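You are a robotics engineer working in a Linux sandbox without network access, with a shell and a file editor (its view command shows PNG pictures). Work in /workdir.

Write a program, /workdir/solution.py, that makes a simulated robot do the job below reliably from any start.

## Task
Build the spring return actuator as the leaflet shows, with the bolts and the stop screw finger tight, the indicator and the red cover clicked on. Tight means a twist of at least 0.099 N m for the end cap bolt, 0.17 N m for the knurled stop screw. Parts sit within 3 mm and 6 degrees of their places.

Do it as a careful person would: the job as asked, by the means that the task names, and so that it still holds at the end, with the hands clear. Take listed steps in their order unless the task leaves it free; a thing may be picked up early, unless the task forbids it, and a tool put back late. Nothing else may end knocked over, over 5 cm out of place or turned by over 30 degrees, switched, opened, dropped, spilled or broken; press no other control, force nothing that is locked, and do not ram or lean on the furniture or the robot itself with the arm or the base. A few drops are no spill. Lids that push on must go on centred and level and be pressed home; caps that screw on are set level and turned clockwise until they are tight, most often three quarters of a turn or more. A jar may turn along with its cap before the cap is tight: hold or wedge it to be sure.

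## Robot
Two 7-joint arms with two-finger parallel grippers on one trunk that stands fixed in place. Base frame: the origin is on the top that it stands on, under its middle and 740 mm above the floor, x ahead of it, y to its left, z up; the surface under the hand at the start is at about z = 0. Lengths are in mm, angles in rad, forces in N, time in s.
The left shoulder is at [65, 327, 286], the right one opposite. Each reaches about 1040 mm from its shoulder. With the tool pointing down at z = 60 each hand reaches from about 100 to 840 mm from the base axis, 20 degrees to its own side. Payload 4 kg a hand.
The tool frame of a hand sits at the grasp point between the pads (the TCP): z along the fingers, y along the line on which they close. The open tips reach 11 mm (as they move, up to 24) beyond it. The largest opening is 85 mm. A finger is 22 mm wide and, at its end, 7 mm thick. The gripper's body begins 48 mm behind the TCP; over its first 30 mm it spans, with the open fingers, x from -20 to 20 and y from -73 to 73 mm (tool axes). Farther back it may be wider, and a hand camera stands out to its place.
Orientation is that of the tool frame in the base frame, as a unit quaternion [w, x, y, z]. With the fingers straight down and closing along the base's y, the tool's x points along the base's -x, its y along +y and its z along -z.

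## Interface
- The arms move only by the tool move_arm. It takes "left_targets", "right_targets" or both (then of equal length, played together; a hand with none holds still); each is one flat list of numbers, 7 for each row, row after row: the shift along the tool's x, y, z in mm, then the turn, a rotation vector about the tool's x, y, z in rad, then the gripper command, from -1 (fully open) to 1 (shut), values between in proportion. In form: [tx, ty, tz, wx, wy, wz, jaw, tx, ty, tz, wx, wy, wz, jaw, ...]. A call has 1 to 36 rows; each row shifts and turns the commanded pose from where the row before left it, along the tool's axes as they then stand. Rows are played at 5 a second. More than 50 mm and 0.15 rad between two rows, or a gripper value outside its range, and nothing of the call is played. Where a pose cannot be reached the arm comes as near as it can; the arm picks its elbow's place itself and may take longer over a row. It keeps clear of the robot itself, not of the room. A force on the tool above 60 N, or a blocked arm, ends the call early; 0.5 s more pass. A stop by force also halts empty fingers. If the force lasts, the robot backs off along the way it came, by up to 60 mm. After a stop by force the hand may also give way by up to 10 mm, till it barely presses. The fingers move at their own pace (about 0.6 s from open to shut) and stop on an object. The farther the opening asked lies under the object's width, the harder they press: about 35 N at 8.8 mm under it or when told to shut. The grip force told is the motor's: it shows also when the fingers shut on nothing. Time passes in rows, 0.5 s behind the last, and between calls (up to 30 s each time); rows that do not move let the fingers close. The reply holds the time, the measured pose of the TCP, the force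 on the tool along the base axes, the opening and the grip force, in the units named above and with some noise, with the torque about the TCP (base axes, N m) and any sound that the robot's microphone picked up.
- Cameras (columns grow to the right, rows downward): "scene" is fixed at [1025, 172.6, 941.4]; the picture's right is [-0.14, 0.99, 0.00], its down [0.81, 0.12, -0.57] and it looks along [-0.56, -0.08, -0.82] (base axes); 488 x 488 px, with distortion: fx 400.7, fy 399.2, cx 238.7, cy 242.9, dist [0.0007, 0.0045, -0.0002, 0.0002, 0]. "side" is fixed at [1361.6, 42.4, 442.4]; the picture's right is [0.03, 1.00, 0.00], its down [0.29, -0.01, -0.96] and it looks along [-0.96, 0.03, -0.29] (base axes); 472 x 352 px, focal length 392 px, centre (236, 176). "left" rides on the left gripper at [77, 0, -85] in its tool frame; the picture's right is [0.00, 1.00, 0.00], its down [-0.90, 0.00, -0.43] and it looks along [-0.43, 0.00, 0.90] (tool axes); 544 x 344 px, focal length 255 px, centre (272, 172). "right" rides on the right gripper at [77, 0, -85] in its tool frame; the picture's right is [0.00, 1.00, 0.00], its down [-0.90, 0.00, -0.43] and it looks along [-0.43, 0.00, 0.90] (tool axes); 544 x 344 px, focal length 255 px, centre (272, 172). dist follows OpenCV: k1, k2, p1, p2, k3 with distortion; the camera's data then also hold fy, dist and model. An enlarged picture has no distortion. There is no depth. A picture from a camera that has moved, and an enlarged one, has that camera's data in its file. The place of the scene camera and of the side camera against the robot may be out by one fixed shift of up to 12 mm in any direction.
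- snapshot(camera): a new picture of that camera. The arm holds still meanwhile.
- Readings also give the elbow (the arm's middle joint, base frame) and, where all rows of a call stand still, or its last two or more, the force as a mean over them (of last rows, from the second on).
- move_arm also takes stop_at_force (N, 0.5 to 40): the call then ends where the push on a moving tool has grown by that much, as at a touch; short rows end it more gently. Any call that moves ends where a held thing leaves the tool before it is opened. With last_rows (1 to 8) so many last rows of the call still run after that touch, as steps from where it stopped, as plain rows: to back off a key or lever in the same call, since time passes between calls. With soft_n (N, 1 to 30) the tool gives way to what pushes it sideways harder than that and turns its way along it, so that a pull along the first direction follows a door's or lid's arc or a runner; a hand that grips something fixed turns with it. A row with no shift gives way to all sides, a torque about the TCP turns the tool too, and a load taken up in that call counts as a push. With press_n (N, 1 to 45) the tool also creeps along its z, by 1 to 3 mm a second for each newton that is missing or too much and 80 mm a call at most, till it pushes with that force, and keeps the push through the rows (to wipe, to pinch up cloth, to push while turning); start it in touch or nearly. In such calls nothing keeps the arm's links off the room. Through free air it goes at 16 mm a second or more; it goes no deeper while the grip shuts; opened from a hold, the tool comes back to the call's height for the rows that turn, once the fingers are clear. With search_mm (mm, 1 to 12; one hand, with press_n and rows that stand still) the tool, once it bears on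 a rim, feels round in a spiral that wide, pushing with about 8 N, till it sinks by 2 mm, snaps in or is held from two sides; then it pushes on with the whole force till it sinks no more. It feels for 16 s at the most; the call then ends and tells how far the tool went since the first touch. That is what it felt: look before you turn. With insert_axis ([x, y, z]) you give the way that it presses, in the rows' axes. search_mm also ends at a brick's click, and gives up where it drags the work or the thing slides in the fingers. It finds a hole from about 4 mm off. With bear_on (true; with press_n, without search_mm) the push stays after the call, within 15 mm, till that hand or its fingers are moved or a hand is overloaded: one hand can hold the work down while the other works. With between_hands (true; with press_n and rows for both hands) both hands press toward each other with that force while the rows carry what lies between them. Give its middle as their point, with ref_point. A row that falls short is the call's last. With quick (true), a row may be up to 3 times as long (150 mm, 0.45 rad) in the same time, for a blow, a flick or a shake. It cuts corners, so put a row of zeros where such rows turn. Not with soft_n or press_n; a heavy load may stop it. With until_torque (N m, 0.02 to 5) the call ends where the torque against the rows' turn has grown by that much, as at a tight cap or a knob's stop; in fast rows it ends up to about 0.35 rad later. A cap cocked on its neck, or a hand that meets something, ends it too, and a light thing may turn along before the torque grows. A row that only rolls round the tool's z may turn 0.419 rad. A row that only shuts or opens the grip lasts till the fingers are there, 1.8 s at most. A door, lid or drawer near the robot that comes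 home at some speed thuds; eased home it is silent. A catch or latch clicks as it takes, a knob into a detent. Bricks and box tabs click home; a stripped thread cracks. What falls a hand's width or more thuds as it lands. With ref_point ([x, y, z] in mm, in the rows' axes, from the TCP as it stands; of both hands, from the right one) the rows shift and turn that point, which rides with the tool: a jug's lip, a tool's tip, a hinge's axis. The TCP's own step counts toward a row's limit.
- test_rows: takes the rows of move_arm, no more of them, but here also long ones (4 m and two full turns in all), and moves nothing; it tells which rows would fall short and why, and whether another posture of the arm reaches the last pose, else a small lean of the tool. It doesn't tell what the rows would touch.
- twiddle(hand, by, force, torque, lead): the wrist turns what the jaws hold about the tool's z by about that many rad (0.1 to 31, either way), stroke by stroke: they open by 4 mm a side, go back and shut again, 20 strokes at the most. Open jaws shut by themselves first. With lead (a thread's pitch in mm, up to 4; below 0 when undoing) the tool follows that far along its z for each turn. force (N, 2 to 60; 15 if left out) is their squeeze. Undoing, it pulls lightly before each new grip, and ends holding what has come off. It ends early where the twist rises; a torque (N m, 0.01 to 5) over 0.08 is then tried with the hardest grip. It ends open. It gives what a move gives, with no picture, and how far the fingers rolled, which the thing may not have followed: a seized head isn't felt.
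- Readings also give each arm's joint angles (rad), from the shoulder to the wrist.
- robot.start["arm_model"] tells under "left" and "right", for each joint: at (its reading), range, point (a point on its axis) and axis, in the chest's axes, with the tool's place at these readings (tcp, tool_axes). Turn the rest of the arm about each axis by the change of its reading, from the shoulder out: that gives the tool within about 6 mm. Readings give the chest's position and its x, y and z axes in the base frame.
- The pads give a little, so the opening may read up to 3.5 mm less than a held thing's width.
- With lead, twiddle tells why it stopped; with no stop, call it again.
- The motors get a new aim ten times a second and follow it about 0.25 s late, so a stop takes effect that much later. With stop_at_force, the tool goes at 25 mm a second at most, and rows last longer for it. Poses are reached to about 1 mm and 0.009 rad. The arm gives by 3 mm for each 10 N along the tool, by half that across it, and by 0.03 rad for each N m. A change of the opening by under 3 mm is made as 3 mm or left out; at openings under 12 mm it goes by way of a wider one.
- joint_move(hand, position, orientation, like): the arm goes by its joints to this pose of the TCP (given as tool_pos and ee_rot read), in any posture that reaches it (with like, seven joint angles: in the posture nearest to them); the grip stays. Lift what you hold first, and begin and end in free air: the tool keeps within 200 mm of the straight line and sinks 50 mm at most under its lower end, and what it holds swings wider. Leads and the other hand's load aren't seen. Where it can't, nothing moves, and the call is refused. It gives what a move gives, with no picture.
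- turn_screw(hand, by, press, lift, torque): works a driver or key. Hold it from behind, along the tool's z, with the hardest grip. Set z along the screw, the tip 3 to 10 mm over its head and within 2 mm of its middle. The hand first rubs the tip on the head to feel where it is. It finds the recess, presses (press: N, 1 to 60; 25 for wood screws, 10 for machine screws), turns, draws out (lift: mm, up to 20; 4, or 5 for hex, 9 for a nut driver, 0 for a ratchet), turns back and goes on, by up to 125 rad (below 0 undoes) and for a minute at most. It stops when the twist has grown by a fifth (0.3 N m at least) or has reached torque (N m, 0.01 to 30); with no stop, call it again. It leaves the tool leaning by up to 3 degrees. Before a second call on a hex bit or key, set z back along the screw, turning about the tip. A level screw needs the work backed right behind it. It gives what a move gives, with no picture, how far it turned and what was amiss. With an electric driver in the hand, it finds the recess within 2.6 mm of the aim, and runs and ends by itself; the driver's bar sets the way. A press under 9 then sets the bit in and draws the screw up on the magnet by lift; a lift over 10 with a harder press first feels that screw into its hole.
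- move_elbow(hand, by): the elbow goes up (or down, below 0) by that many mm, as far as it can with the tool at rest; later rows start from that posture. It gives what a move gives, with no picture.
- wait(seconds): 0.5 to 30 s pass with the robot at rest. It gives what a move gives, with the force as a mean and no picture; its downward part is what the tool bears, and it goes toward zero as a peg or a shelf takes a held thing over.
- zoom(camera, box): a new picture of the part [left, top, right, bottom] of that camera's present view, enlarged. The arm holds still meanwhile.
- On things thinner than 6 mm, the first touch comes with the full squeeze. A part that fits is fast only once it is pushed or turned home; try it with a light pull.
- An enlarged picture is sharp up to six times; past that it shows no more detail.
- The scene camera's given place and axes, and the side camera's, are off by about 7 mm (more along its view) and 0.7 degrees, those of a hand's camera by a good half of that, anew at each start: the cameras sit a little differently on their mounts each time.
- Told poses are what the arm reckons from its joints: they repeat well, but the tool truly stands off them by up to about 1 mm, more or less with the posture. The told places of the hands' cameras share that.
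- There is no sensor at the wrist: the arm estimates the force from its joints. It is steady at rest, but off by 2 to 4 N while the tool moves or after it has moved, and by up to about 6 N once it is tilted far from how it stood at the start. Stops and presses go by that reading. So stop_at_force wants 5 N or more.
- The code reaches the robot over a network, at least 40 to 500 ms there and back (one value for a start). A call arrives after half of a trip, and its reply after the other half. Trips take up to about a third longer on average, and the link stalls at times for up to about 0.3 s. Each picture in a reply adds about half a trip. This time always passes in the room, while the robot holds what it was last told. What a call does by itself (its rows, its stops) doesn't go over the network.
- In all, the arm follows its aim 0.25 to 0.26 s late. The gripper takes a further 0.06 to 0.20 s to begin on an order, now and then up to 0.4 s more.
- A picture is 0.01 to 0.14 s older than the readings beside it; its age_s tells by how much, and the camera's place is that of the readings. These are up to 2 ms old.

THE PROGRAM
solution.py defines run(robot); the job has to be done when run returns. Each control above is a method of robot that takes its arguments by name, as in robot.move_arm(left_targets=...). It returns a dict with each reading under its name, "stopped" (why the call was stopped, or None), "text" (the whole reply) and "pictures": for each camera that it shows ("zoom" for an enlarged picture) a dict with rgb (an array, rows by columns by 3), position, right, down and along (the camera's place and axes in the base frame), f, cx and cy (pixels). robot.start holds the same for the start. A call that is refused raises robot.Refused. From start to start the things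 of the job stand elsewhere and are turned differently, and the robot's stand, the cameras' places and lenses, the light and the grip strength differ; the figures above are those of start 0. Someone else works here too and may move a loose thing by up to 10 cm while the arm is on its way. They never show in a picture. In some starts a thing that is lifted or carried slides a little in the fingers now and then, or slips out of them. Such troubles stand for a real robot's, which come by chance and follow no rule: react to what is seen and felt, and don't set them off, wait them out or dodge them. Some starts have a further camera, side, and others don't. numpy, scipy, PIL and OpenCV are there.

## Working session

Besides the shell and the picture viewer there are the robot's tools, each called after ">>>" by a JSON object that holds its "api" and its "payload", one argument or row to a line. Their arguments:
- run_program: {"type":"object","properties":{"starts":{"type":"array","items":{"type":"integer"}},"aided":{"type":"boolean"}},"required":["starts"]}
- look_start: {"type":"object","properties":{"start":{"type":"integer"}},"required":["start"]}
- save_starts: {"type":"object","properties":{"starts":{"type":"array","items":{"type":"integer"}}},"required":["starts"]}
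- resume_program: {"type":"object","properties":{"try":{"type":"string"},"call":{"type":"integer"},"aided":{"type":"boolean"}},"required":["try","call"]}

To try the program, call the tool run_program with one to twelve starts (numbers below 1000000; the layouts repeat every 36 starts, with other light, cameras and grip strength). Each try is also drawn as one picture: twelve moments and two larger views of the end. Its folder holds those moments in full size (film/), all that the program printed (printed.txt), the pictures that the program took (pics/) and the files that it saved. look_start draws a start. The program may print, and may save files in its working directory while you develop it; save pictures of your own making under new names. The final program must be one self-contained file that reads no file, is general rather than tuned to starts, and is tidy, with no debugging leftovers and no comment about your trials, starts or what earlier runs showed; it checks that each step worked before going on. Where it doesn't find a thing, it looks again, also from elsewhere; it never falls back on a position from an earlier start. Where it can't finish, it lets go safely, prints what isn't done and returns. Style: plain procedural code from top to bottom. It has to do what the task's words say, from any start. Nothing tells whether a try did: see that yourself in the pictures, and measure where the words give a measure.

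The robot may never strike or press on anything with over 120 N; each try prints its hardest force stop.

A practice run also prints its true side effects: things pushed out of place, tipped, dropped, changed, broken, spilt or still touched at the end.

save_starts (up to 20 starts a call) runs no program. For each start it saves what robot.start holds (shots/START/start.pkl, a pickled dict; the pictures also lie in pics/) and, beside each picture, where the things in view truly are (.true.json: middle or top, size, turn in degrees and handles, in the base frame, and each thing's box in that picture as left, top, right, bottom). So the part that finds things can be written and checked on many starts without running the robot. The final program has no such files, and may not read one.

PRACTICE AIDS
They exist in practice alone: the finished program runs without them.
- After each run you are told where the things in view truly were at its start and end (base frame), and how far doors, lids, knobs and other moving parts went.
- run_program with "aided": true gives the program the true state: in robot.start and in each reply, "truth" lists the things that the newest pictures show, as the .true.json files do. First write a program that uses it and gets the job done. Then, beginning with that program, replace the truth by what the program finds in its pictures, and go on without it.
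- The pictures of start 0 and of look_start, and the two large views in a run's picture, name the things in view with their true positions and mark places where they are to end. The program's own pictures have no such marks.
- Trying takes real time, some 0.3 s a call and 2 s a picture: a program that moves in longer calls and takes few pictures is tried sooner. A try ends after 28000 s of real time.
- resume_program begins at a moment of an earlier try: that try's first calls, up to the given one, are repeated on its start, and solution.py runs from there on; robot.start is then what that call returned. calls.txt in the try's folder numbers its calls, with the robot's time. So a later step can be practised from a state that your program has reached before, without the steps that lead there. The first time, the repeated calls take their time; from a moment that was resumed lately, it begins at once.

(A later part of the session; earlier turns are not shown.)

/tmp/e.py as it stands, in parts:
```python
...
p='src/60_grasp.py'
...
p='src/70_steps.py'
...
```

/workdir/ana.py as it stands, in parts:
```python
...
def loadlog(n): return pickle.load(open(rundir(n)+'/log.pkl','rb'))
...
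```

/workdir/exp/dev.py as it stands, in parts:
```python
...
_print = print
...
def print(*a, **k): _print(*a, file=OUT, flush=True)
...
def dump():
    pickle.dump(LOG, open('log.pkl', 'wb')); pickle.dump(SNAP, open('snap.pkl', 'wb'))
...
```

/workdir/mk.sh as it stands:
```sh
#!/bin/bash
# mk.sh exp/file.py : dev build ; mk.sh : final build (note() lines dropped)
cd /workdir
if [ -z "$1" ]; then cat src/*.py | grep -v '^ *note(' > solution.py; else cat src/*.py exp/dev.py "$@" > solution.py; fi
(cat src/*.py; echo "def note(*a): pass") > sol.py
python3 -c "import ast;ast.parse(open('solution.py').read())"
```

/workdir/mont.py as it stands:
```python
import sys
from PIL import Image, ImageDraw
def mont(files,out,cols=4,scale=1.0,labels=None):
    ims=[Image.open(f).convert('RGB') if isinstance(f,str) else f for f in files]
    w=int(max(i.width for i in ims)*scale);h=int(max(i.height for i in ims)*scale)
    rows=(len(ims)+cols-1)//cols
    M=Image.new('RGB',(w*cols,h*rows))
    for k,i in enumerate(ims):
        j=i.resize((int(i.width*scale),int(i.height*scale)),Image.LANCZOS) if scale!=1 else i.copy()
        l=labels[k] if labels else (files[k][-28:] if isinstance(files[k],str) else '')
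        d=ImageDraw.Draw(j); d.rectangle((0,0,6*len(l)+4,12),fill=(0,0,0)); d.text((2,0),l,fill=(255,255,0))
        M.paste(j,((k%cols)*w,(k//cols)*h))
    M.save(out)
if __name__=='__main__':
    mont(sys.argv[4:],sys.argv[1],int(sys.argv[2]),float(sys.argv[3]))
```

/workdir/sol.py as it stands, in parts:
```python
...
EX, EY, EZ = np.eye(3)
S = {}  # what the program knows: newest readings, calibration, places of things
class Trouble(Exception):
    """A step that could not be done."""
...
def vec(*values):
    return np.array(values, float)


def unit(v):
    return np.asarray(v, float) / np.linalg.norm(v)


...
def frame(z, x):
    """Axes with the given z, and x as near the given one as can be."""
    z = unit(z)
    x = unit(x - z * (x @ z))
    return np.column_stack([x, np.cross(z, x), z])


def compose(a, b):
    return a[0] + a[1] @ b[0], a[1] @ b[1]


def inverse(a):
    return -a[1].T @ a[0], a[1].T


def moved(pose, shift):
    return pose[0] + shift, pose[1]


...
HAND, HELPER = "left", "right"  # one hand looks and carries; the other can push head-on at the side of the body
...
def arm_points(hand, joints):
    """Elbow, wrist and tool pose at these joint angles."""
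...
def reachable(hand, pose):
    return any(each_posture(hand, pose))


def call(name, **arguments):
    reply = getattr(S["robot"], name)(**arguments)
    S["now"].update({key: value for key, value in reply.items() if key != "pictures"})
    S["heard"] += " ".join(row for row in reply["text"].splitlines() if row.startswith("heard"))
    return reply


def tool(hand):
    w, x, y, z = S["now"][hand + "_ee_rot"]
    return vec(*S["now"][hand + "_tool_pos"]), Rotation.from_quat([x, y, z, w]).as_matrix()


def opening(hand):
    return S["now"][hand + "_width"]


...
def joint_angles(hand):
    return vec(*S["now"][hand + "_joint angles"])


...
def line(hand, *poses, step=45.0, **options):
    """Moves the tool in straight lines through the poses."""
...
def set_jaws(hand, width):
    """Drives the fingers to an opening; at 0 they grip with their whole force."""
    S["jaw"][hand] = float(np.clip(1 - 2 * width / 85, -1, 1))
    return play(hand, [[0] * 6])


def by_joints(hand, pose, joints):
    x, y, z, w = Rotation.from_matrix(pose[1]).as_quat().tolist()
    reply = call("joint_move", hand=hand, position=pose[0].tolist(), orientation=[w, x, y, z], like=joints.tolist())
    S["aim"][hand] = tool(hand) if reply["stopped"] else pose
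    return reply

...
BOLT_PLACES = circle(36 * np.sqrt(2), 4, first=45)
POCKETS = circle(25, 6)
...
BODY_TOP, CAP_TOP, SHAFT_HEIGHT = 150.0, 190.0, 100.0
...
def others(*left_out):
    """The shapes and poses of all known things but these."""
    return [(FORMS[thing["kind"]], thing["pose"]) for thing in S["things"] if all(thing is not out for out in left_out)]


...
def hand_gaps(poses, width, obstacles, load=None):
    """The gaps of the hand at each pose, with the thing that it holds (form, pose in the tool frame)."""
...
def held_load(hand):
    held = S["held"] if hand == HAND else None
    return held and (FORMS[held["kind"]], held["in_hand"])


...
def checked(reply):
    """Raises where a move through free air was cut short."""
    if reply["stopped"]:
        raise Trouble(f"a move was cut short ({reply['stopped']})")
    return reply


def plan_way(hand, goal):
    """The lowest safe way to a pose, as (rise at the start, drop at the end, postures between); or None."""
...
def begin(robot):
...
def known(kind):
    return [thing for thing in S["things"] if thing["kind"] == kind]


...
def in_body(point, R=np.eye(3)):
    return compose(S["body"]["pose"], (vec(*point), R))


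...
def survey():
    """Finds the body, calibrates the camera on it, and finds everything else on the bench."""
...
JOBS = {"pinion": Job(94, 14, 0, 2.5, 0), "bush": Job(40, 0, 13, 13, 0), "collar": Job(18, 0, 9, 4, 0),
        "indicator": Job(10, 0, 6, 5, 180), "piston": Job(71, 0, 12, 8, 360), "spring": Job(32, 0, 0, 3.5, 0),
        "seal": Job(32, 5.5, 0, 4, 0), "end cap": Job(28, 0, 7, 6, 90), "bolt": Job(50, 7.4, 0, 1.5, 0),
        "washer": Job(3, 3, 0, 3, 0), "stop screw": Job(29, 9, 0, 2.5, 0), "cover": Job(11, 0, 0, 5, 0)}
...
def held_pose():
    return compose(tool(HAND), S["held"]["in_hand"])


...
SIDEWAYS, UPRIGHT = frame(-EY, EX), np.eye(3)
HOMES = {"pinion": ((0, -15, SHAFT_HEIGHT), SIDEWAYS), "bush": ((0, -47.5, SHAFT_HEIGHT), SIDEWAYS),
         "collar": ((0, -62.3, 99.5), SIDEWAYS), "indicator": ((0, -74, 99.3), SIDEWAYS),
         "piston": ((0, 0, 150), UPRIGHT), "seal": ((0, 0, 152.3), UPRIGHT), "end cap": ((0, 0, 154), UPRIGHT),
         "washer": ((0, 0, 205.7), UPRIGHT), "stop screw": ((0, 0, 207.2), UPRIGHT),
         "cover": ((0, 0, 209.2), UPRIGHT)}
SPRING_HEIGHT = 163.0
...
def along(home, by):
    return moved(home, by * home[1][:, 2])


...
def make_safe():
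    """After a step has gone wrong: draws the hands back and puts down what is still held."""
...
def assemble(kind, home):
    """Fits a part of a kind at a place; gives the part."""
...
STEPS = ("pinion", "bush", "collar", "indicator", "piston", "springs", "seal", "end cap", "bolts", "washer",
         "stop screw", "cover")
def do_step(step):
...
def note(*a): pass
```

View /workdir/v/a.png

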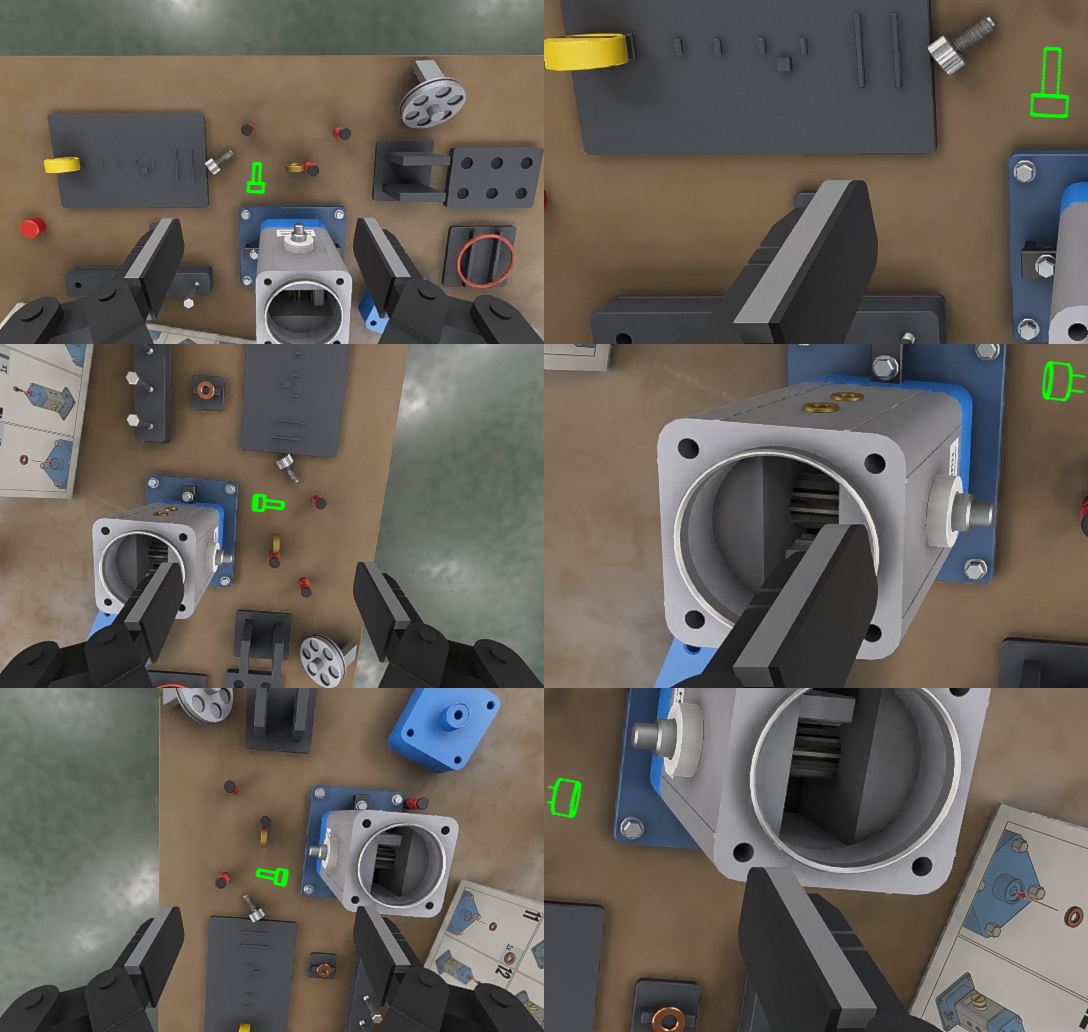

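```bash
cd /workdir; export OMP_NUM_THREADS=1; cat > drops.py <<'E'
from ana import *
import sys
for d in sorted(sum((glob.glob(f'/workdir/runs/{r}_start*') for r in sys.argv[1:]),[])):
    try: L=loadlog(d)
    except Exception as e: continue
    for k,e in enumerate(L):
        if e['stopped'] and 'left the tool' in e['stopped'] and 'left hand' in e['stopped'] and e['held']:
            t0=[x for x in L[:k] if not x['held']][-1]
            print(d.split('/')[-1],e['n'],e['held'][0],e['name'],'t',round(e['now']['clock']),'since grip',round(e['now']['clock']-t0['now']['clock'],1),'z',t0['now']['left_tool_pos'][2],'->',e['now']['left_tool_pos'][2],'xy moved',round(np.linalg.norm(vec(*t0['now']['left_tool_pos'][:2])-e['now']['left_tool_pos'][:2])))
E
python3 drops.py 015 016 017 019 022 024; cat exp/nobolt.py
```

```text
016_start13 249 spring joint_move t 469 since grip 7.1 z 50.7 -> 213.0 xy moved 267
016_start13 439 seal joint_move t 828 since grip 3.8 z 37.5 -> 174.3 xy moved 142
016_start9 228 piston move_arm t 430 since grip 1.5 z 61.0 -> 107.9 xy moved 0
017_start13 191 indicator move_arm t 368 since grip 1.9 z 119.2 -> 169.3 xy moved 0
019_start13 391 spring joint_move t 711 since grip 5.8 z 51.5 -> 189.9 xy moved 36
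019_start9 56 pinion move_arm t 114 since grip 1.5 z 37.8 -> 88.5 xy moved 0
022_start1 565 bolt move_arm t 895 since grip 1.7 z 78.1 -> 128.0 xy moved 0
022_start5 625 bolt move_arm t 1068 since grip 1.9 z 77.4 -> 127.7 xy moved 0
022_start9 57 pinion move_arm t 116 since grip 3.0 z 36.7 -> 185.2 xy moved 1
022_start9 847 stop screw move_arm t 1347 since grip 1.5 z 30.8 -> 70.5 xy moved 1
024_start14 153 collar joint_move t 268 since grip 4.5 z 40.1 -> 120.0 xy moved 238
024_start17 200 indicator move_arm t 365 since grip 2.0 z 42.7 -> 92.4 xy moved 0
024_start18 57 pinion move_arm t 116 since grip 3.2 z 35.9 -> 186.6 xy moved 1
024_start18 800 washer move_arm t 1877 since grip 1.5 z 35.8 -> 85.5 xy moved 0
_tighten = tighten
def tighten(thing):
    if thing['kind'] != 'bolt': _tighten(thing)
```

```bash
cd /workdir; export OMP_NUM_THREADS=1; cat > exp/drop2.py <<'E'

SEED=2
ODDS={'spring':0.35,'bolt':0.5,'pinion':0.5,'piston':0.5}
_tighten=tighten
def tighten(thing):
    if thing['kind']=='stop screw': _tighten(thing)
_insert=insert
def insert(home):
    thing=S['held']; job=JOBS[thing['kind']]
    if 'drops' not in thing:
        thing['drops']=RNG.random()<ODDS.get(thing['kind'],0.6)
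        mode=RNG.choice(['lift','rise','move'],p=[0.4,0.2,0.4]); f=RNG.uniform(0.15,0.85)
        if thing['drops']:
            goal=compose(along(home,job.entry+20),inverse(thing['in_hand']))
            way=plan_way(HAND,goal); v=np.zeros(3)
            if way and mode!='lift':
                rise,drop,route=way
                if rise: checked(line(HAND,moved(S['aim'][HAND],EZ*rise*(f if mode=='rise' else 1))))
                if mode=='move':
                    j0=joint_angles(HAND); j=j0+(route[-1]-j0)*f; p=arm_points(HAND,j)[2]; q=arm_points(HAND,j0+(route[-1]-j0)*(f+0.05))[2]
                    for r in route[:int(f*len(route))]: checked(by_joints(HAND,arm_points(HAND,r)[2],r))
                    checked(by_joints(HAND,p,j))
                    for speed in (28,18,8):
                        d=unit(q[0]-p[0])*speed; ps=[moved(p,d*k) for k in (1,2,3)]
                        if reachable(HAND,ps[-1]) and hand_gaps(ps,opening(HAND)+10,others(),held_load(HAND)).min()>8: break
                    v=p[1].T@d
            jaw=float(np.clip(1-2*(thing['grip'].width+12)/85,-1,1))
            note('DROP',thing['kind'],str(mode),round(np.linalg.norm(v)),held_pose())
            call('move_arm',left_targets=[*map(float,v),0,0,0,1]+[*map(float,v),0,0,0,jaw]*2+[0,0,0,0,0,0,jaw]); S['aim'][HAND]=tool(HAND)
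            set_jaws(HAND,0)
            raise Trouble('dropped for a test')
    return _insert(home)
def run(robot):
    global RNG
    t0=time.time()
    try:
        RNG=np.random.default_rng([SEED,int(robot.start['pictures']['scene']['rgb'].astype(int).sum())])
        begin(robot); survey(); res=[]; skip=set()
        def attempt(name,f):
            try: f(); return True
            except (Trouble,robot.Refused) as e:
                res.append(name+' FAILED'); note('FAILED',name,str(e)); print('FAILED',name,e)
                try: make_safe()
                except (Trouble,robot.Refused) as e: print('unsafe',e)
                return False
            finally: dump()
        for step in STEPS:
            if step in skip: continue
            if step=='springs':
                pockets = in_body((0, 0, SPRING_HEIGHT))[0], frame(EZ, known("piston")[0]["pose"][1][:, 0])
                for k in (0,2,4,1,3,5):
                    if not attempt('spring',lambda:assemble('spring',compose(pockets,(POCKETS[k],UPRIGHT)))):
                        for t in known('spring'):
                            if not t['fitted'] and 'drops' in t: t['kind']='spring'; t['fitted']=True; t['home']=t['pose']; t['lost']=1
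            elif step=='seal': attempt(step,lambda:assemble('seal',in_body(*HOMES['seal'])))
            elif step=='bolts':
                holes = in_body((0, 0, CAP_TOP))[0], frame(EZ, known("end cap")[0]["pose"][1][:, 0])
                for k in (0,2,1,3):
                    if not attempt('bolt',lambda:assemble('bolt',compose(holes,(BOLT_PLACES[k],UPRIGHT)))):
                        for t in known('bolt'):
                            if not t['fitted'] and 'drops' in t: t['fitted']=True
            elif not attempt(step,lambda:do_step(step)):
                skip|={'pinion':{'bush','collar','indicator','piston','springs'},'bush':{'collar','indicator'},'piston':{'springs'},'end cap':{'bolts','washer','stop screw','cover'},'stop screw':{'cover'},'washer':{'stop screw','cover'}}.get(step,set())
        _print(', '.join(res) or 'all ok')
    except Exception: print(traceback.format_exc()); _print('CRASH')
    finally:
        print('real',round(time.time()-t0),'cpu',round(time.process_time())); dump()
E
./mk.sh exp/drop2.py; cat fake.py | head -60
```

```text
"kinematic stand-in for the robot: no physics, blank pictures"
import pickle,numpy as np,sol
from scipy.spatial.transform import Rotation
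class Fake:
    class Refused(Exception): pass
    def __init__(s,start,m):
        s.m=m; s.start=pickle.load(open(f'/workdir/shots/{start}/start.pkl','rb')); s.now={k:v for k,v in s.start.items() if k!='pictures'}; s.t=0
    def put(s,h,pose,q):
        x,y,z,w=Rotation.from_matrix(pose[1]).as_quat(); s.now.update({h+'_tool_pos':list(pose[0]),h+'_ee_rot':[w,x,y,z],h+'_joint angles':list(q)})
    def rep(s,**k): s.now['clock']=round(s.t,1); return {**s.now,'stopped':None,'text':'','pictures':{},**k}
    def joint_move(s,hand,position,orientation,like):
        w,x,y,z=orientation; s.t+=1+3*np.abs(np.array(like)-s.now[hand+'_joint angles']).max(); s.put(hand,(np.array(position),Rotation.from_quat([x,y,z,w]).as_matrix()),like); return s.rep()
    def move_arm(s,**a):
        m=s.m; h='left' if 'left_targets' in a else 'right'; P=m.tool(h); rows=np.reshape(a[h+'_targets'],(-1,7))
        for r in rows: P=m.compose(P,(r[:3],m.turn(r[3:6])))
        q=m.nearest_posture(h,P,m.joint_angles(h)); assert q is not None,P
        s.put(h,P,q); s.now[h+'_width']=(1-rows[-1,6])*42.5; s.t+=0.6+0.2*len(rows); return s.rep()
    def zoom(s,camera,box): s.t+=.3; return s.rep(pictures={'zoom':s.start['pictures'][camera]})
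```

>>> {"api": "run_program", "payload": {
  "starts": [36,38,39,40,42,43,44,47,48,55],
  "aided": true
}}

```text
start 36: the program ran to its end; ended at 1755 s after 919 calls; force stops 0; side effects: none; picture: runs/025_start36/film.png
truly, at the start (base frame, mm): actuator pinion middle [573.0, 219.0, 19.0], turned 45.0 degrees; pinion bush middle [610.0, 264.0, 23.0], turned 45.0 degrees; thrust collar middle [651.0, 297.0, 21.0], turned 45.0 degrees; actuator piston middle [334.0, 34.0, 51.0], turned 74.0 degrees; return spring middle [358.0, -152.0, 19.0], turned 172.0 degrees; return spring middle [182.0, 138.0, 19.0], turned 29.0 degrees; return spring middle [211.0, 93.0, 19.0], turned 28.0 degrees; return spring middle [381.0, -96.0, 19.0], turned 130.0 degrees; return spring middle [442.0, 43.0, 19.0], turned 138.0 degrees; return spring middle [274.0, -160.0, 19.0], turned -136.0 degrees; end cap seal middle [138.0, 4.0, 17.0], turned 45.0 degrees; actuator end cap middle [497.0, 115.0, 26.0], turned -38.0 degrees; sealing washer middle [518.0, 331.0, 16.0], turned 45.0 degrees; indicator cap middle [689.0, 335.0, 25.0], turned 45.0 degrees; end cap bolt middle [430.0, 345.0, 34.0], turned 45.0 degrees; end cap bolt middle [462.0, 378.0, 34.0], turned 45.0 degrees
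truly, at the end (base frame, mm): actuator pinion middle [375.0, 191.0, 99.0], turned 45.0 degrees; pinion bush middle [397.0, 168.0, 100.0], turned 45.0 degrees; thrust collar middle [408.0, 158.0, 99.0], turned 45.0 degrees; actuator piston middle [365.0, 201.0, 125.0], turned 45.0 degrees; return spring middle [358.0, 225.0, 163.0], turned -83.0 degrees; return spring middle [341.0, 208.0, 163.0], turned -48.0 degrees; return spring middle [346.0, 184.0, 163.0], turned -170.0 degrees; return spring middle [388.0, 195.0, 163.0], turned 128.0 degrees; return spring middle [371.0, 177.0, 163.0], turned -76.0 degrees; end cap seal middle [365.0, 202.0, 153.0], turned 105.0 degrees; actuator end cap middle [364.0, 201.0, 181.0], turned -45.0 degrees; sealing washer middle [447.0, 232.0, 12.0], turned -109.0 degrees; indicator cap middle [417.0, 149.0, 99.0], turned 45.0 degrees; end cap bolt middle [415.0, 202.0, 177.0], turned 75.0 degrees; end cap bolt middle [313.0, 202.0, 177.0], turned 75.0 degrees; end cap bolt middle [364.0, 252.0, 177.0], turned -30.0 degrees
washer FAILED

start 38: the program ran to its end; ended at 1357 s after 931 calls; force stops 0; side effects: act indicator on the floor; picture: runs/025_start38/film.png
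truly, at the start (base frame, mm): actuator pinion middle [573.0, 219.0, 19.0], turned 45.0 degrees; pinion bush middle [610.0, 264.0, 23.0], turned 45.0 degrees; thrust collar middle [651.0, 297.0, 21.0], turned 45.0 degrees; actuator piston middle [335.0, 44.0, 50.0], turned 153.0 degrees; return spring middle [185.0, -215.0, 19.0], turned 134.0 degrees; return spring middle [117.0, -107.0, 19.0], turned 165.0 degrees; return spring middle [459.0, -52.0, 19.0], turned -68.0 degrees; return spring middle [447.0, 58.0, 19.0], turned -179.0 degrees; return spring middle [196.0, 250.0, 19.0], turned 97.0 degrees; return spring middle [462.0, 192.0, 19.0], turned -23.0 degrees; end cap seal middle [138.0, 4.0, 17.0], turned 45.0 degrees; actuator end cap middle [141.0, 165.0, 26.0], turned -146.0 degrees; sealing washer middle [518.0, 331.0, 16.0], turned 45.0 degrees; indicator cap middle [689.0, 335.0, 25.0], turned 45.0 degrees; end cap bolt middle [430.0, 345.0, 34.0], turned 45.0 degrees; end cap bolt middle [462.0, 378.0, 34.0], turned 45.0 degrees
truly, at the end (base frame, mm): actuator pinion middle [376.0, 190.0, 99.0], turned 45.0 degrees; pinion bush middle [398.0, 168.0, 100.0], turned 45.0 degrees; thrust collar middle [408.0, 158.0, 99.0], turned 45.0 degrees; actuator piston middle [364.0, 201.0, 125.0], turned 45.0 degrees; return spring middle [371.0, 176.0, 163.0], turned 105.0 degrees; return spring middle [339.0, 207.0, 163.0], turned 20.0 degrees; return spring middle [388.0, 195.0, 163.0], turned -38.0 degrees; return spring middle [346.0, 184.0, 163.0], turned 43.0 degrees; return spring middle [382.0, 219.0, 163.0], turned 9.0 degrees; return spring middle [357.0, 226.0, 163.0], turned -50.0 degrees; actuator end cap middle [364.0, 201.0, 180.0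], turned -135.0 degrees; sealing washer middle [500.0, 304.0, 11.0], turned -134.0 degrees; indicator cap middle [3695.0, 2086.0, -721.0], turned 46.0 degrees; end cap bolt middle [313.0, 202.0, 177.0], turned 0.0 degrees; end cap bolt middle [446.0, 186.0, 13.0], turned -156.0 degrees; end cap bolt middle [495.0, 410.0, 34.0], turned 53.0 degrees
indicator FAILED, bolt FAILED, bolt FAILED, washer FAILED

start 39: the program ran to its end; ended at 6278 s after 3175 calls; force stops 0; side effects: act bush on the floor; picture: runs/025_start39/film.png
truly, at the start (base frame, mm): actuator pinion middle [608.0, 184.0, 19.0], turned 45.0 degrees; pinion bush middle [645.0, 229.0, 23.0], turned 45.0 degrees; thrust collar middle [686.0, 262.0, 21.0], turned 45.0 degrees; actuator piston middle [230.0, 283.0, 18.0], turned 63.0 degrees; return spring middle [402.0, 62.0, 19.0], turned 71.0 degrees; return spring middle [281.0, -25.0, 19.0], turned 113.0 degrees; return spring middle [495.0, 68.0, 19.0], turned 17.0 degrees; return spring middle [336.0, -178.0, 19.0], turned -110.0 degrees; return spring middle [579.0, 74.0, 19.0], turned -8.0 degrees; return spring middle [368.0, -31.0, 25.0], turned -86.0 degrees; end cap seal middle [173.0, -32.0, 17.0], turned 45.0 degrees; actuator end cap middle [313.0, 51.0, 26.0], turned 44.0 degrees; sealing washer middle [553.0, 296.0, 16.0], turned 45.0 degrees; indicator cap middle [724.0, 300.0, 25.0], turned 45.0 degrees; end cap bolt middle [465.0, 310.0, 34.0], turned 45.0 degrees; end cap bolt middle [498.0, 342.0, 34.0], turned 45.0 degrees
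truly, at the end (base frame, mm): actuator pinion middle [410.0, 156.0, 100.0], turned 45.0 degrees; pinion bush middle [831.0, -160.0, -724.0], turned -100.0 degrees; thrust collar middle [686.0, 262.0, 21.0], turned 45.0 degrees; actuator piston middle [99.0, 27.0, 40.0], turned -110.0 degrees; return spring middle [402.0, 62.0, 19.0], turned 71.0 degrees; return spring middle [495.0, 68.0, 19.0], turned 17.0 degrees; return spring middle [336.0, -178.0, 19.0], turned -110.0 degrees; return spring middle [544.0, 131.0, 19.0], turned 36.0 degrees; return spring middle [368.0, -31.0, 25.0], turned -86.0 degrees; end cap seal middle [400.0, 166.0, 152.0], turned -118.0 degrees; actuator end cap middle [400.0, 166.0, 180.0], turned 135.0 degrees; sealing washer middle [399.0, 166.0, 206.0], turned -60.0 degrees; indicator cap middle [724.0, 300.0, 25.0], turned 45.0 degrees; end cap bolt middle [349.0, 166.0, 177.0], turned 60.0 degrees; end cap bolt middle [450.0, 166.0, 177.0], turned 0.0 degrees; end cap bolt middle [400.0, 115.0, 177.0], turned 60.0 degrees
bush FAILED, piston FAILED, cover FAILED

start 40: the program ran to its end; ended at 2525 s after 1378 calls; force stops 0; side effects: none; picture: runs/025_start40/film.png
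truly, at the start (base frame, mm): actuator pinion middle [573.0, 149.0, 19.0], turned 45.0 degrees; pinion bush middle [609.0, 194.0, 23.0], turned 45.0 degrees; thrust collar middle [650.0, 227.0, 21.0], turned 45.0 degrees; actuator piston middle [242.0, -286.0, 18.0], turned 62.0 degrees; return spring middle [243.0, -2.0, 19.0], turned -161.0 degrees; return spring middle [62.0, -201.0, 19.0], turned -135.0 degrees; return spring middle [408.0, 13.0, 19.0], turned 171.0 degrees; return spring middle [227.0, 63.0, 19.0], turned -131.0 degrees; return spring middle [463.0, -31.0, 19.0], turned -47.0 degrees; return spring middle [575.0, 53.0, 19.0], turned -142.0 degrees; end cap seal middle [133.0, -62.0, 17.0], turned 46.0 degrees; actuator end cap middle [203.0, 174.0, 26.0], turned -14.0 degrees; sealing washer middle [517.0, 260.0, 16.0], turned 45.0 degrees; indicator cap middle [689.0, 265.0, 25.0], turned 45.0 degrees; end cap bolt middle [430.0, 275.0, 34.0], turned 45.0 degrees; end cap bolt middle [462.0, 307.0, 34.0], turned 45.0 degrees
truly, at the end (base frame, mm): actuator pinion middle [375.0, 120.0, 99.0], turned 45.0 degrees; pinion bush middle [398.0, 98.0, 100.0], turned 45.0 degrees; thrust collar middle [408.0, 87.0, 99.0], turned 45.0 degrees; actuator piston middle [364.0, 130.0, 125.0], turned 45.0 degrees; return spring middle [370.0, 106.0, 163.0], turned -108.0 degrees; return spring middle [382.0, 148.0, 163.0], turned 150.0 degrees; return spring middle [358.0, 155.0, 163.0], turned -98.0 degrees; return spring middle [347.0, 113.0, 163.0], turned 13.0 degrees; return spring middle [388.0, 124.0, 163.0], turned -141.0 degrees; end cap seal middle [365.0, 130.0, 152.0], turned 47.0 degrees; actuator end cap middle [364.0, 131.0, 180.0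], turned 45.0 degrees; sealing washer middle [364.0, 131.0, 205.0], turned 61.0 degrees; indicator cap middle [417.0, 78.0, 99.0], turned -135.0 degrees; end cap bolt middle [313.0, 131.0, 177.0], turned 46.0 degrees; end cap bolt middle [415.0, 131.0, 177.0], turned 91.0 degrees; end cap bolt middle [364.0, 80.0, 177.0], turned -15.0 degrees
all ok

start 42: the program ran to its end; ended at 2066 s after 1145 calls; force stops 0; side effects: none; picture: runs/025_start42/film.png
truly, at the start (base frame, mm): actuator pinion middle [573.0, 148.0, 19.0], turned 45.0 degrees; pinion bush middle [610.0, 194.0, 23.0], turned 45.0 degrees; thrust collar middle [651.0, 226.0, 21.0], turned 45.0 degrees; actuator piston middle [170.0, 143.0, 18.0], turned 85.0 degrees; return spring middle [36.0, -143.0, 19.0], turned -113.0 degrees; return spring middle [74.0, -125.0, 19.0], turned -116.0 degrees; return spring middle [403.0, -155.0, 19.0], turned 118.0 degrees; return spring middle [69.0, -243.0, 19.0], turned 31.0 degrees; return spring middle [228.0, 81.0, 19.0], turned 66.0 degrees; return spring middle [233.0, -6.0, 19.0], turned 68.0 degrees; end cap seal middle [138.0, -67.0, 17.0], turned 45.0 degrees; actuator end cap middle [452.0, -21.0, 26.0], turned -177.0 degrees; sealing washer middle [518.0, 260.0, 16.0], turned 45.0 degrees; indicator cap middle [689.0, 264.0, 25.0], turned 45.0 degrees; end cap bolt middle [430.0, 274.0, 34.0], turned 45.0 degrees; end cap bolt middle [462.0, 307.0, 34.0], turned 45.0 degrees
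truly, at the end (base frame, mm): actuator pinion middle [375.0, 120.0, 99.0], turned -135.0 degrees; pinion bush middle [397.0, 98.0, 100.0], turned 45.0 degrees; thrust collar middle [408.0, 87.0, 99.0], turned -135.0 degrees; actuator piston middle [365.0, 131.0, 125.0], turned 45.0 degrees; return spring middle [371.0, 106.0, 163.0], turned 82.0 degrees; return spring middle [340.0, 137.0, 163.0], turned 49.0 degrees; return spring middle [388.0, 124.0, 163.0], turned -137.0 degrees; return spring middle [101.0, -253.0, 8.0], turned 73.0 degrees; return spring middle [346.0, 113.0, 163.0], turned 111.0 degrees; return spring middle [358.0, 155.0, 163.0], turned 172.0 degrees; end cap seal middle [364.0, 130.0, 152.0], turned 6.0 degrees; actuator end cap middle [364.0, 131.0, 180.0], turned -134.0 degrees; sealing washer middle [364.0, 130.0, 206.0], turned -13.0 degrees; indicator cap middle [417.0, 78.0, 99.0], turned 45.0 degrees; end cap bolt middle [364.0, 182.0, 177.0], turned 60.0 degrees; end cap bolt middle [364.0, 80.0, 177.0], turned -75.0 degrees
spring FAILED

start 43: the program ran to its end; ended at 3607 s after 1819 calls; force stops 1, the hardest at 60 N; side effects: none; picture: runs/025_start43/film.png
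truly, at the start (base frame, mm): actuator pinion middle [573.0, 149.0, 19.0], turned 45.0 degrees; pinion bush middle [609.0, 194.0, 23.0], turned 45.0 degrees; thrust collar middle [650.0, 227.0, 21.0], turned 45.0 degrees; actuator piston middle [347.0, -209.0, 18.0], turned 168.0 degrees; return spring middle [495.0, -74.0, 19.0], turned -65.0 degrees; return spring middle [223.0, 77.0, 19.0], turned -7.0 degrees; return spring middle [312.0, 21.0, 19.0], turned -15.0 degrees; return spring middle [219.0, -85.0, 19.0], turned 96.0 degrees; return spring middle [100.0, -145.0, 19.0], turned -47.0 degrees; return spring middle [180.0, 23.0, 19.0], turned -150.0 degrees; end cap seal middle [138.0, -67.0, 17.0], turned 45.0 degrees; actuator end cap middle [239.0, 248.0, 26.0], turned -123.0 degrees; sealing washer middle [517.0, 260.0, 16.0], turned 45.0 degrees; indicator cap middle [689.0, 265.0, 25.0], turned 45.0 degrees; end cap bolt middle [430.0, 275.0, 34.0], turned 45.0 degrees; end cap bolt middle [462.0, 307.0, 34.0], turned 45.0 degrees
truly, at the end (base frame, mm): actuator pinion middle [377.0, 118.0, 100.0], turned -136.0 degrees; pinion bush middle [397.0, 98.0, 100.0], turned -135.0 degrees; thrust collar middle [410.0, 85.0, 99.0], turned -135.0 degrees; actuator piston middle [365.0, 131.0, 125.0], turned 45.0 degrees; return spring middle [389.0, 124.0, 163.0], turned -37.0 degrees; return spring middle [359.0, 155.0, 163.0], turned 83.0 degrees; return spring middle [347.0, 113.0, 163.0], turned -160.0 degrees; return spring middle [371.0, 106.0, 163.0], turned 169.0 degrees; return spring middle [383.0, 148.0, 163.0], turned -33.0 degrees; return spring middle [341.0, 138.0, 163.0], turned -96.0 degrees; end cap seal middle [429.0, 12.0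, 2.0], turned -65.0 degrees; actuator end cap middle [364.0, 131.0, 179.0], turned -145.0 degrees; sealing washer middle [364.0, 131.0, 204.0], turned 62.0 degrees; indicator cap middle [419.0, 76.0, 99.0], turned 45.0 degrees; end cap bolt middle [295.0, 273.0, 5.0], turned -21.0 degrees; end cap bolt middle [479.0, 136.0, 5.0], turned 113.0 degrees
seal FAILED, bolt FAILED, bolt FAILED, bolt FAILED

start 44: the program ran to its end; ended at 3002 s after 1636 calls; force stops 0; side effects: none; picture: runs/025_start44/film.png
truly, at the start (base frame, mm): actuator pinion middle [573.0, 219.0, 19.0], turned 45.0 degrees; pinion bush middle [610.0, 264.0, 23.0], turned 45.0 degrees; thrust collar middle [651.0, 297.0, 21.0], turned 45.0 degrees; actuator piston middle [33.0, -159.0, 18.0], turned -20.0 degrees; return spring middle [336.0, -125.0, 19.0], turned -148.0 degrees; return spring middle [322.0, 1.0, 25.0], turned -107.0 degrees; return spring middle [207.0, 115.0, 19.0], turned -10.0 degrees; return spring middle [98.0, 101.0, 19.0], turned 84.0 degrees; return spring middle [395.0, 88.0, 19.0], turned -25.0 degrees; return spring middle [255.0, 73.0, 19.0], turned 84.0 degrees; end cap seal middle [138.0, 4.0, 17.0], turned 45.0 degrees; actuator end cap middle [501.0, 58.0, 26.0], turned -158.0 degrees; sealing washer middle [518.0, 331.0, 16.0], turned 45.0 degrees; indicator cap middle [689.0, 335.0, 25.0], turned 45.0 degrees; end cap bolt middle [430.0, 345.0, 34.0], turned 45.0 degrees; end cap bolt middle [462.0, 378.0, 34.0], turned 45.0 degrees
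truly, at the end (base frame, mm): actuator pinion middle [375.0, 191.0, 100.0], turned 45.0 degrees; pinion bush middle [398.0, 168.0, 100.0], turned -135.0 degrees; thrust collar middle [408.0, 158.0, 99.0], turned 45.0 degrees; actuator piston middle [364.0, 201.0, 125.0], turned 46.0 degrees; return spring middle [346.0, 183.0, 163.0], turned -89.0 degrees; return spring middle [358.0, 226.0, 163.0], turned -70.0 degrees; return spring middle [340.0, 207.0, 163.0], turned 83.0 degrees; return spring middle [382.0, 219.0, 163.0], turned 135.0 degrees; return spring middle [389.0, 195.0, 163.0], turned -21.0 degrees; return spring middle [371.0, 177.0, 163.0], turned 152.0 degrees; end cap seal middle [-248.0, -367.0, 2.0], turned -172.0 degrees; actuator end cap middle [365.0, 201.0, 179.0], turned -135.0 degrees; sealing washer middle [365.0, 201.0, 204.0], turned 60.0 degrees; indicator cap middle [417.0, 149.0, 99.0], turned -135.0 degrees; end cap bolt middle [364.0, 252.0, 177.0], turned 15.0 degrees; end cap bolt middle [364.0, 151.0, 177.0], turned 60.0 degrees
seal FAILED

start 47: the program ran to its end; ended at 1839 s after 942 calls; force stops 0; side effects: none; picture: runs/025_start47/film.png
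truly, at the start (base frame, mm): actuator pinion middle [573.0, 219.0, 19.0], turned 45.0 degrees; pinion bush middle [609.0, 265.0, 23.0], turned 45.0 degrees; thrust collar middle [650.0, 297.0, 21.0], turned 45.0 degrees; actuator piston middle [239.0, 83.0, 18.0], turned -22.0 degrees; return spring middle [444.0, 131.0, 19.0], turned 35.0 degrees; return spring middle [183.0, 155.0, 19.0], turned -151.0 degrees; return spring middle [86.0, -107.0, 19.0], turned -19.0 degrees; return spring middle [278.0, -168.0, 19.0], turned -66.0 degrees; return spring middle [89.0, 185.0, 19.0], turned 8.0 degrees; return spring middle [414.0, 61.0, 19.0], turned 105.0 degrees; end cap seal middle [138.0, 4.0, 17.0], turned 45.0 degrees; actuator end cap middle [222.0, 291.0, 26.0], turned 23.0 degrees; sealing washer middle [517.0, 331.0, 16.0], turned 45.0 degrees; indicator cap middle [689.0, 335.0, 25.0], turned 45.0 degrees; end cap bolt middle [430.0, 345.0, 34.0], turned 45.0 degrees; end cap bolt middle [462.0, 378.0, 34.0], turned 45.0 degrees
truly, at the end (base frame, mm): actuator pinion middle [375.0, 191.0, 99.0], turned -135.0 degrees; pinion bush middle [398.0, 169.0, 100.0], turned 45.0 degrees; thrust collar middle [408.0, 158.0, 99.0], turned -135.0 degrees; return spring middle [388.0, 195.0, 163.0], turned 159.0 degrees; return spring middle [371.0, 177.0, 163.0], turned -150.0 degrees; return spring middle [382.0, 219.0, 163.0], turned 57.0 degrees; return spring middle [358.0, 225.0, 163.0], turned 56.0 degrees; return spring middle [340.0, 207.0, 163.0], turned 55.0 degrees; return spring middle [347.0, 183.0, 163.0], turned 166.0 degrees; actuator end cap middle [364.0, 201.0, 180.0], turned -45.0 degrees; sealing washer middle [517.0, 331.0, 16.0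], turned 45.0 degrees; indicator cap middle [417.0, 149.0, 99.0], turned 45.0 degrees; end cap bolt middle [398.0, 274.0, 40.0], turned 44.0 degrees; end cap bolt middle [462.0, 378.0, 34.0], turned 45.0 degrees; end cap bolt middle [495.0, 410.0, 34.0], turned 45.0 degrees; end cap bolt middle [527.0, 443.0, 34.0], turned 45.0 degrees
bolt FAILED, bolt FAILED, bolt FAILED, bolt FAILED, washer FAILED

start 48: the program ran to its end; ended at 582 s after 322 calls; force stops 0; side effects: act pinion on the floor; act leaflet on the floor; picture: runs/025_start48/film.png
truly, at the start (base frame, mm): actuator pinion middle [573.0, 219.0, 19.0], turned 45.0 degrees; pinion bush middle [609.0, 265.0, 23.0], turned 45.0 degrees; thrust collar middle [650.0, 297.0, 21.0], turned 45.0 degrees; actuator piston middle [348.0, -62.0, 29.0], turned -22.0 degrees; return spring middle [69.0, -84.0, 19.0], turned 135.0 degrees; return spring middle [326.0, -151.0, 19.0], turned 78.0 degrees; return spring middle [152.0, 118.0, 19.0], turned 135.0 degrees; return spring middle [286.0, 70.0, 19.0], turned 70.0 degrees; return spring middle [222.0, -11.0, 19.0], turned -23.0 degrees; return spring middle [327.0, 277.0, 19.0], turned -83.0 degrees; end cap seal middle [138.0, 4.0, 17.0], turned 45.0 degrees; actuator end cap middle [409.0, 77.0, 26.0], turned -58.0 degrees; sealing washer middle [517.0, 331.0, 16.0], turned 45.0 degrees; indicator cap middle [689.0, 335.0, 25.0], turned 45.0 degrees; end cap bolt middle [430.0, 345.0, 34.0], turned 45.0 degrees; end cap bolt middle [462.0, 378.0, 34.0], turned 45.0 degrees
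truly, at the end (base frame, mm): actuator pinion middle [888.0, 163.0, -727.0], turned -155.0 degrees; pinion bush middle [619.0, 287.0, 22.0], turned 20.0 degrees; thrust collar middle [651.0, 298.0, 21.0], turned 44.0 degrees; actuator piston middle [348.0, -62.0, 29.0], turned -22.0 degrees; return spring middle [69.0, -84.0, 19.0], turned 135.0 degrees; return spring middle [326.0, -151.0, 19.0], turned 78.0 degrees; return spring middle [152.0, 118.0, 19.0], turned 135.0 degrees; return spring middle [286.0, 70.0, 19.0], turned 70.0 degrees; return spring middle [327.0, 277.0, 19.0], turned -83.0 degrees; end cap seal middle [364.0, 201.0, 152.0], turned -28.0 degrees; actuator end cap middle [273.0, 462.0, 26.0], turned -124.0 degrees; sealing washer middle [517.0, 331.0, 16.0], turned 45.0 degrees; indicator cap middle [689.0, 335.0, 25.0], turned 45.0 degrees; end cap bolt middle [430.0, 345.0, 34.0], turned 45.0 degrees; end cap bolt middle [462.0, 378.0, 34.0], turned 45.0 degrees; end cap bolt middle [495.0, 410.0, 34.0], turned 45.0 degrees
pinion FAILED, end cap FAILED

start 55: the program ran to its end; ended at 1979 s after 1139 calls; force stops 0; side effects: act spring on the floor; picture: runs/025_start55/film.png
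truly, at the start (base frame, mm): actuator pinion middle [608.0, 184.0, 19.0], turned 45.0 degrees; pinion bush middle [645.0, 229.0, 23.0], turned 45.0 degrees; thrust collar middle [686.0, 262.0, 21.0], turned 45.0 degrees; actuator piston middle [529.0, 116.0, 29.0], turned -2.0 degrees; return spring middle [309.0, -202.0, 19.0], turned 91.0 degrees; return spring middle [513.0, 34.0, 19.0], turned -71.0 degrees; return spring middle [141.0, -209.0, 19.0], turned -8.0 degrees; return spring middle [438.0, 11.0, 19.0], turned -16.0 degrees; return spring middle [233.0, 177.0, 19.0], turned -80.0 degrees; return spring middle [190.0, 134.0, 19.0], turned 81.0 degrees; end cap seal middle [174.0, -35.0, 17.0], turned 45.0 degrees; actuator end cap middle [250.0, 77.0, 26.0], turned -50.0 degrees; sealing washer middle [553.0, 296.0, 16.0], turned 45.0 degrees; indicator cap middle [724.0, 300.0, 25.0], turned 45.0 degrees; end cap bolt middle [465.0, 310.0, 34.0], turned 45.0 degrees; end cap bolt middle [498.0, 342.0, 34.0], turned 45.0 degrees
truly, at the end (base frame, mm): actuator pinion middle [410.0, 156.0, 99.0], turned 45.0 degrees; pinion bush middle [433.0, 133.0, 100.0], turned 45.0 degrees; thrust collar middle [443.0, 122.0, 99.0], turned 45.0 degrees; actuator piston middle [400.0, 166.0, 125.0], turned 43.0 degrees; return spring middle [394.0, 191.0, 163.0], turned -151.0 degrees; return spring middle [980.0, -441.0, -721.0], turned 87.0 degrees; return spring middle [418.0, 184.0, 163.0], turned -127.0 degrees; return spring middle [381.0, 149.0, 163.0], turned 42.0 degrees; return spring middle [375.0, 174.0, 163.0], turned -66.0 degrees; return spring middle [405.0, 142.0, 163.0], turned 94.0 degrees; end cap seal middle [400.0, 166.0, 152.0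], turned 75.0 degrees; actuator end cap middle [399.0, 166.0, 180.0], turned -45.0 degrees; sealing washer middle [400.0, 167.0, 206.0], turned 59.0 degrees; indicator cap middle [452.0, 114.0, 99.0], turned 45.0 degrees; end cap bolt middle [399.0, 217.0, 177.0], turned 74.0 degrees; end cap bolt middle [399.0, 115.0, 177.0], turned 0.0 degrees
spring FAILED
```

```bash
cd /workdir; for s in 36 38 39 40 42 43 44 47 48 55; do echo "== $s: $(grep -c DROP runs/025_start$s/notes.txt) drops: $(grep DROP runs/025_start$s/notes.txt | awk '{printf "%s/%s ", $4,$5}')"; grep -E "^FAILED|unsafe|^real" runs/025_start$s/notes.txt | cut -c1-120; done
```

```text
== 36: 6 drops: bush/move collar/move spring/lift end/cap bolt/rise washer/move 
FAILED washer the washer could not be fitted
real 1891 cpu 259
== 38: 8 drops: bush/move collar/lift indicator/lift spring/rise spring/lift bolt/move bolt/lift washer/rise 
FAILED indicator no indicator was found
FAILED bolt the bolt can't be gripped where it lies
FAILED bolt the bolt can't be gripped where it lies
FAILED washer no washer was found
real 1496 cpu 216
== 39: 10 drops: bush/lift piston/rise seal/lift end/cap bolt/lift bolt/lift bolt/move washer/rise stop/screw cover/rise 
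FAILED bush no bush was found
FAILED piston the piston could not be fitted
FAILED cover the cover could not be fitted
real 6612 cpu 1438
== 40: 8 drops: indicator/move spring/lift seal/lift end/cap bolt/lift bolt/move stop/screw cover/move 
real 3328 cpu 282
== 42: 11 drops: pinion/lift bush/rise collar/move piston/lift spring/lift spring/move seal/move bolt/lift washer/lift stop/screw cover/lift 
FAILED spring the spring can't be gripped where it lies
real 2428 cpu 241
== 43: 12 drops: pinion/move collar/lift indicator/rise spring/move spring/lift seal/move bolt/move bolt/move bolt/lift bolt/rise stop/screw cover/lift 
FAILED seal the seal could not be fitted
FAILED bolt the bolt can't be gripped where it lies
FAILED bolt no bolt was found
FAILED bolt the bolt can't be gripped where it lies
real 3879 cpu 371
== 44: 10 drops: pinion/rise bush/lift collar/rise indicator/move piston/move spring/lift end/cap bolt/lift bolt/lift cover/move 
FAILED seal no seal was found
real 4299 cpu 311
== 47: 7 drops: pinion/move collar/lift piston/lift spring/move spring/move seal/rise bolt/move 
FAILED bolt no bolt was found
FAILED bolt no bolt was found
FAILED bolt no bolt was found
FAILED bolt no bolt was found
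FAILED washer no washer was found
real 1916 cpu 253
== 48: 3 drops: pinion/lift seal/lift end/cap 
FAILED pinion no pinion was found
FAILED end cap no end cap was found
real 711 cpu 101
== 55: 5 drops: pinion/move collar/move spring/move bolt/lift cover/lift 
FAILED spring no spring was found
real 2344 cpu 255
```

```bash
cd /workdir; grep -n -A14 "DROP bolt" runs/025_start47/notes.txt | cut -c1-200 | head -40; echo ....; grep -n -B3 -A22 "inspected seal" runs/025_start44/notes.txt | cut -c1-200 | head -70
```

```text
198:[751 t=1428] DROP bolt move 28 B[106.99  31.56 214.47] T0.3 z@19 x@-12.5
199-   !! [752] move_arm ['heard: thud'] None
200-Trying again: dropped for a test.
201-[759 t=1440] not there bolt B[111.99  40.9   49.84] T31.2 z@43 x@24.4 0.15
202-[778 t=1472] looked for bolt 0 None []
203-[784 t=1499] looked for bolt 190.00 None []
204-[808 t=1527] looked for bolt 0 B[-650.29  -27.46    6.39] T87.0 z@91 x@-88.5 []
205-[808 t=1527] not there bolt B[-650.29  -27.46    6.39] T87.0 z@91 x@-88.5 0.00
206-[808 t=1527] looked for bolt 0 None []
207-[814 t=1555] looked for bolt 190.00 None []
208-[838 t=1583] looked for bolt 0 B[-650.36  -27.44    6.39] T87.0 z@92 x@-88.2 []
209-[838 t=1583] not there bolt B[-650.36  -27.44    6.39] T87.0 z@92 x@-88.2 0.00
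210-[838 t=1583] looked for bolt 0 None []
211-[844 t=1611] looked for bolt 190.00 None []
212-[868 t=1639] looked for bolt 0 B[-650.43  -30.58    6.39] T87.0 z@-92 x@88.0 []
....
```

```bash
cd /workdir; grep -n -A40 "DROP end cap" runs/025_start48/notes.txt | cut -c1-200 | head -14; echo ...; grep -n -A28 "DROP washer" runs/025_start36/notes.txt | cut -c1-200; echo ...;  grep -n -A6 "DROP washer" runs/025_start38/notes.txt | cut -c1-200
```

```text
56:[238 t=448] DROP end cap move 28 B[ -6.69 -26.57 203.32] T0.2 z@-179 x@-3.6
57-   !! [239] move_arm ['heard: thud'] None
58-   !! [240] move_arm ['heard: thud, thud'] None
59-Trying again: dropped for a test.
60-[249 t=469] not there end cap B[17.53 53.5  15.  ] T0.1 z@-143 x@-3.3 0.00
61-[267 t=494] looked for end cap 0 None ['bush']
62-[273 t=518] looked for end cap 150.00 None []
63-[297 t=543] looked for end cap 0 None []
64-[321 t=575] looked for end cap 0 None []
65-[321 t=575] FAILED end cap no end cap was found
66-FAILED end cap no end cap was found
67-real 711 cpu 101
...
220:[799 t=1473] DROP washer move 28 B[116.11 -38.67 193.49] T0.4 z@-131 x@13.7
221-   !! [800] move_arm ['heard: thud'] None
222-Trying again: dropped for a test.
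223-[807 t=1486] inspected washer B[ 83.06 -40.76  15.67] T0.0 z@-56 x@-45.2 0.36 0.41
224-[807 t=1486] grasp washer ((30, 8, -2.8, 0, 15, 20.6), np.float64(5.8), 34.6)
225-[810 t=1499] hover washer [0.37 1.42 0.  ] 0.28 0.36
226-[812 t=1501] hover washer [-0.05  0.22  0.  ] 0.29 0.36
227-Trying again: the fingers met something on their way to the washer.
228-[822 t=1515] inspected washer B[ 83.91 -41.3   16.11] T0.0 z@-52 x@-0.0 0.63 0.64
229-[822 t=1515] grasp washer ((20, 8, -2.8, 0, 0, 20.6), np.float64(5.8), 34.6)
230-[825 t=1528] hover washer [-0.2  -0.23  0.  ] 0.29 0.63
231-[827 t=1530] hover washer [-0.04 -0.03  0.  ] 0.30 0.63
232-Trying again: the fingers met something on their way to the washer.
233-[837 t=1544] inspected washer B[ 83.79 -41.13  16.05] T0.0 z@-67 x@0.0 0.62 0.62
234-[837 t=1544] grasp washer ((40, 8, -2.8, 0, 0, 20.6), np.float64(7.3), 34.6)
235-[840 t=1556] hover washer [-0.14  0.1   0.  ] 0.23 0.62
236-Trying again: the washer is not where it was.
237-[848 t=1568] inspected washer B[ 84.   -41.    16.53] T0.0 z@136 x@0.0 0.61 0.62
238-[848 t=1568] grasp washer ((40, 8, -2.8, 180, 15, 20.6), np.float64(8.1), 34.6)
239-[852 t=1587] hover washer [-0.27 -0.86  0.  ] 0.30 0.61
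240-[854 t=1589] hover washer [-0.22 -0.4   0.  ] 0.26 0.61
241-Trying again: the washer is not where it was.
242-[862 t=1609] inspected washer B[ 83.77 -40.92  15.91] T0.0 z@122 x@-45.3 0.63 0.62
243-[862 t=1609] grasp washer ((50, 8, -2.8, 0, 15, 20.6), np.float64(8.3), 34.6)
244-[866 t=1622] hover washer [ 0.4  -0.34  0.  ] 0.24 0.63
245-Trying again: the washer is not where it was.
246-[874 t=1634] inspected washer B[ 83.82 -40.93  16.15] T0.0 z@111 x@-45.3 0.62 0.62
247-[874 t=1634] grasp washer ((50, 8, -2.8, 180, 30, 20.6), np.float64(9.2), 34.6)
248-[878 t=1653] hover washer [-0.93 -0.42  0.  ] 0.27 0.62
...
221:[808 t=1199] DROP washer rise 0 B[200.2  -18.07  80.74] T0.1 z@90 x@-0.0
222-Trying again: dropped for a test.
223-[818 t=1211] inspected washer B[172.92 -19.08   5.76] T22.4 z@-179 x@-47.9 0.81 0.81
224-[818 t=1211] grasp washer ((10, 0, -2.8, 0, 0, 20.6), np.float64(5.2), 34.6)
225-[823 t=1223] hover washer [-0.11 -0.01  0.  ] 0.95 0.81
226-[825 t=1225] hover washer [0.11 0.03 0.  ] 0.96 0.81
227-Trying again: the fingers did not close on the washer.
```

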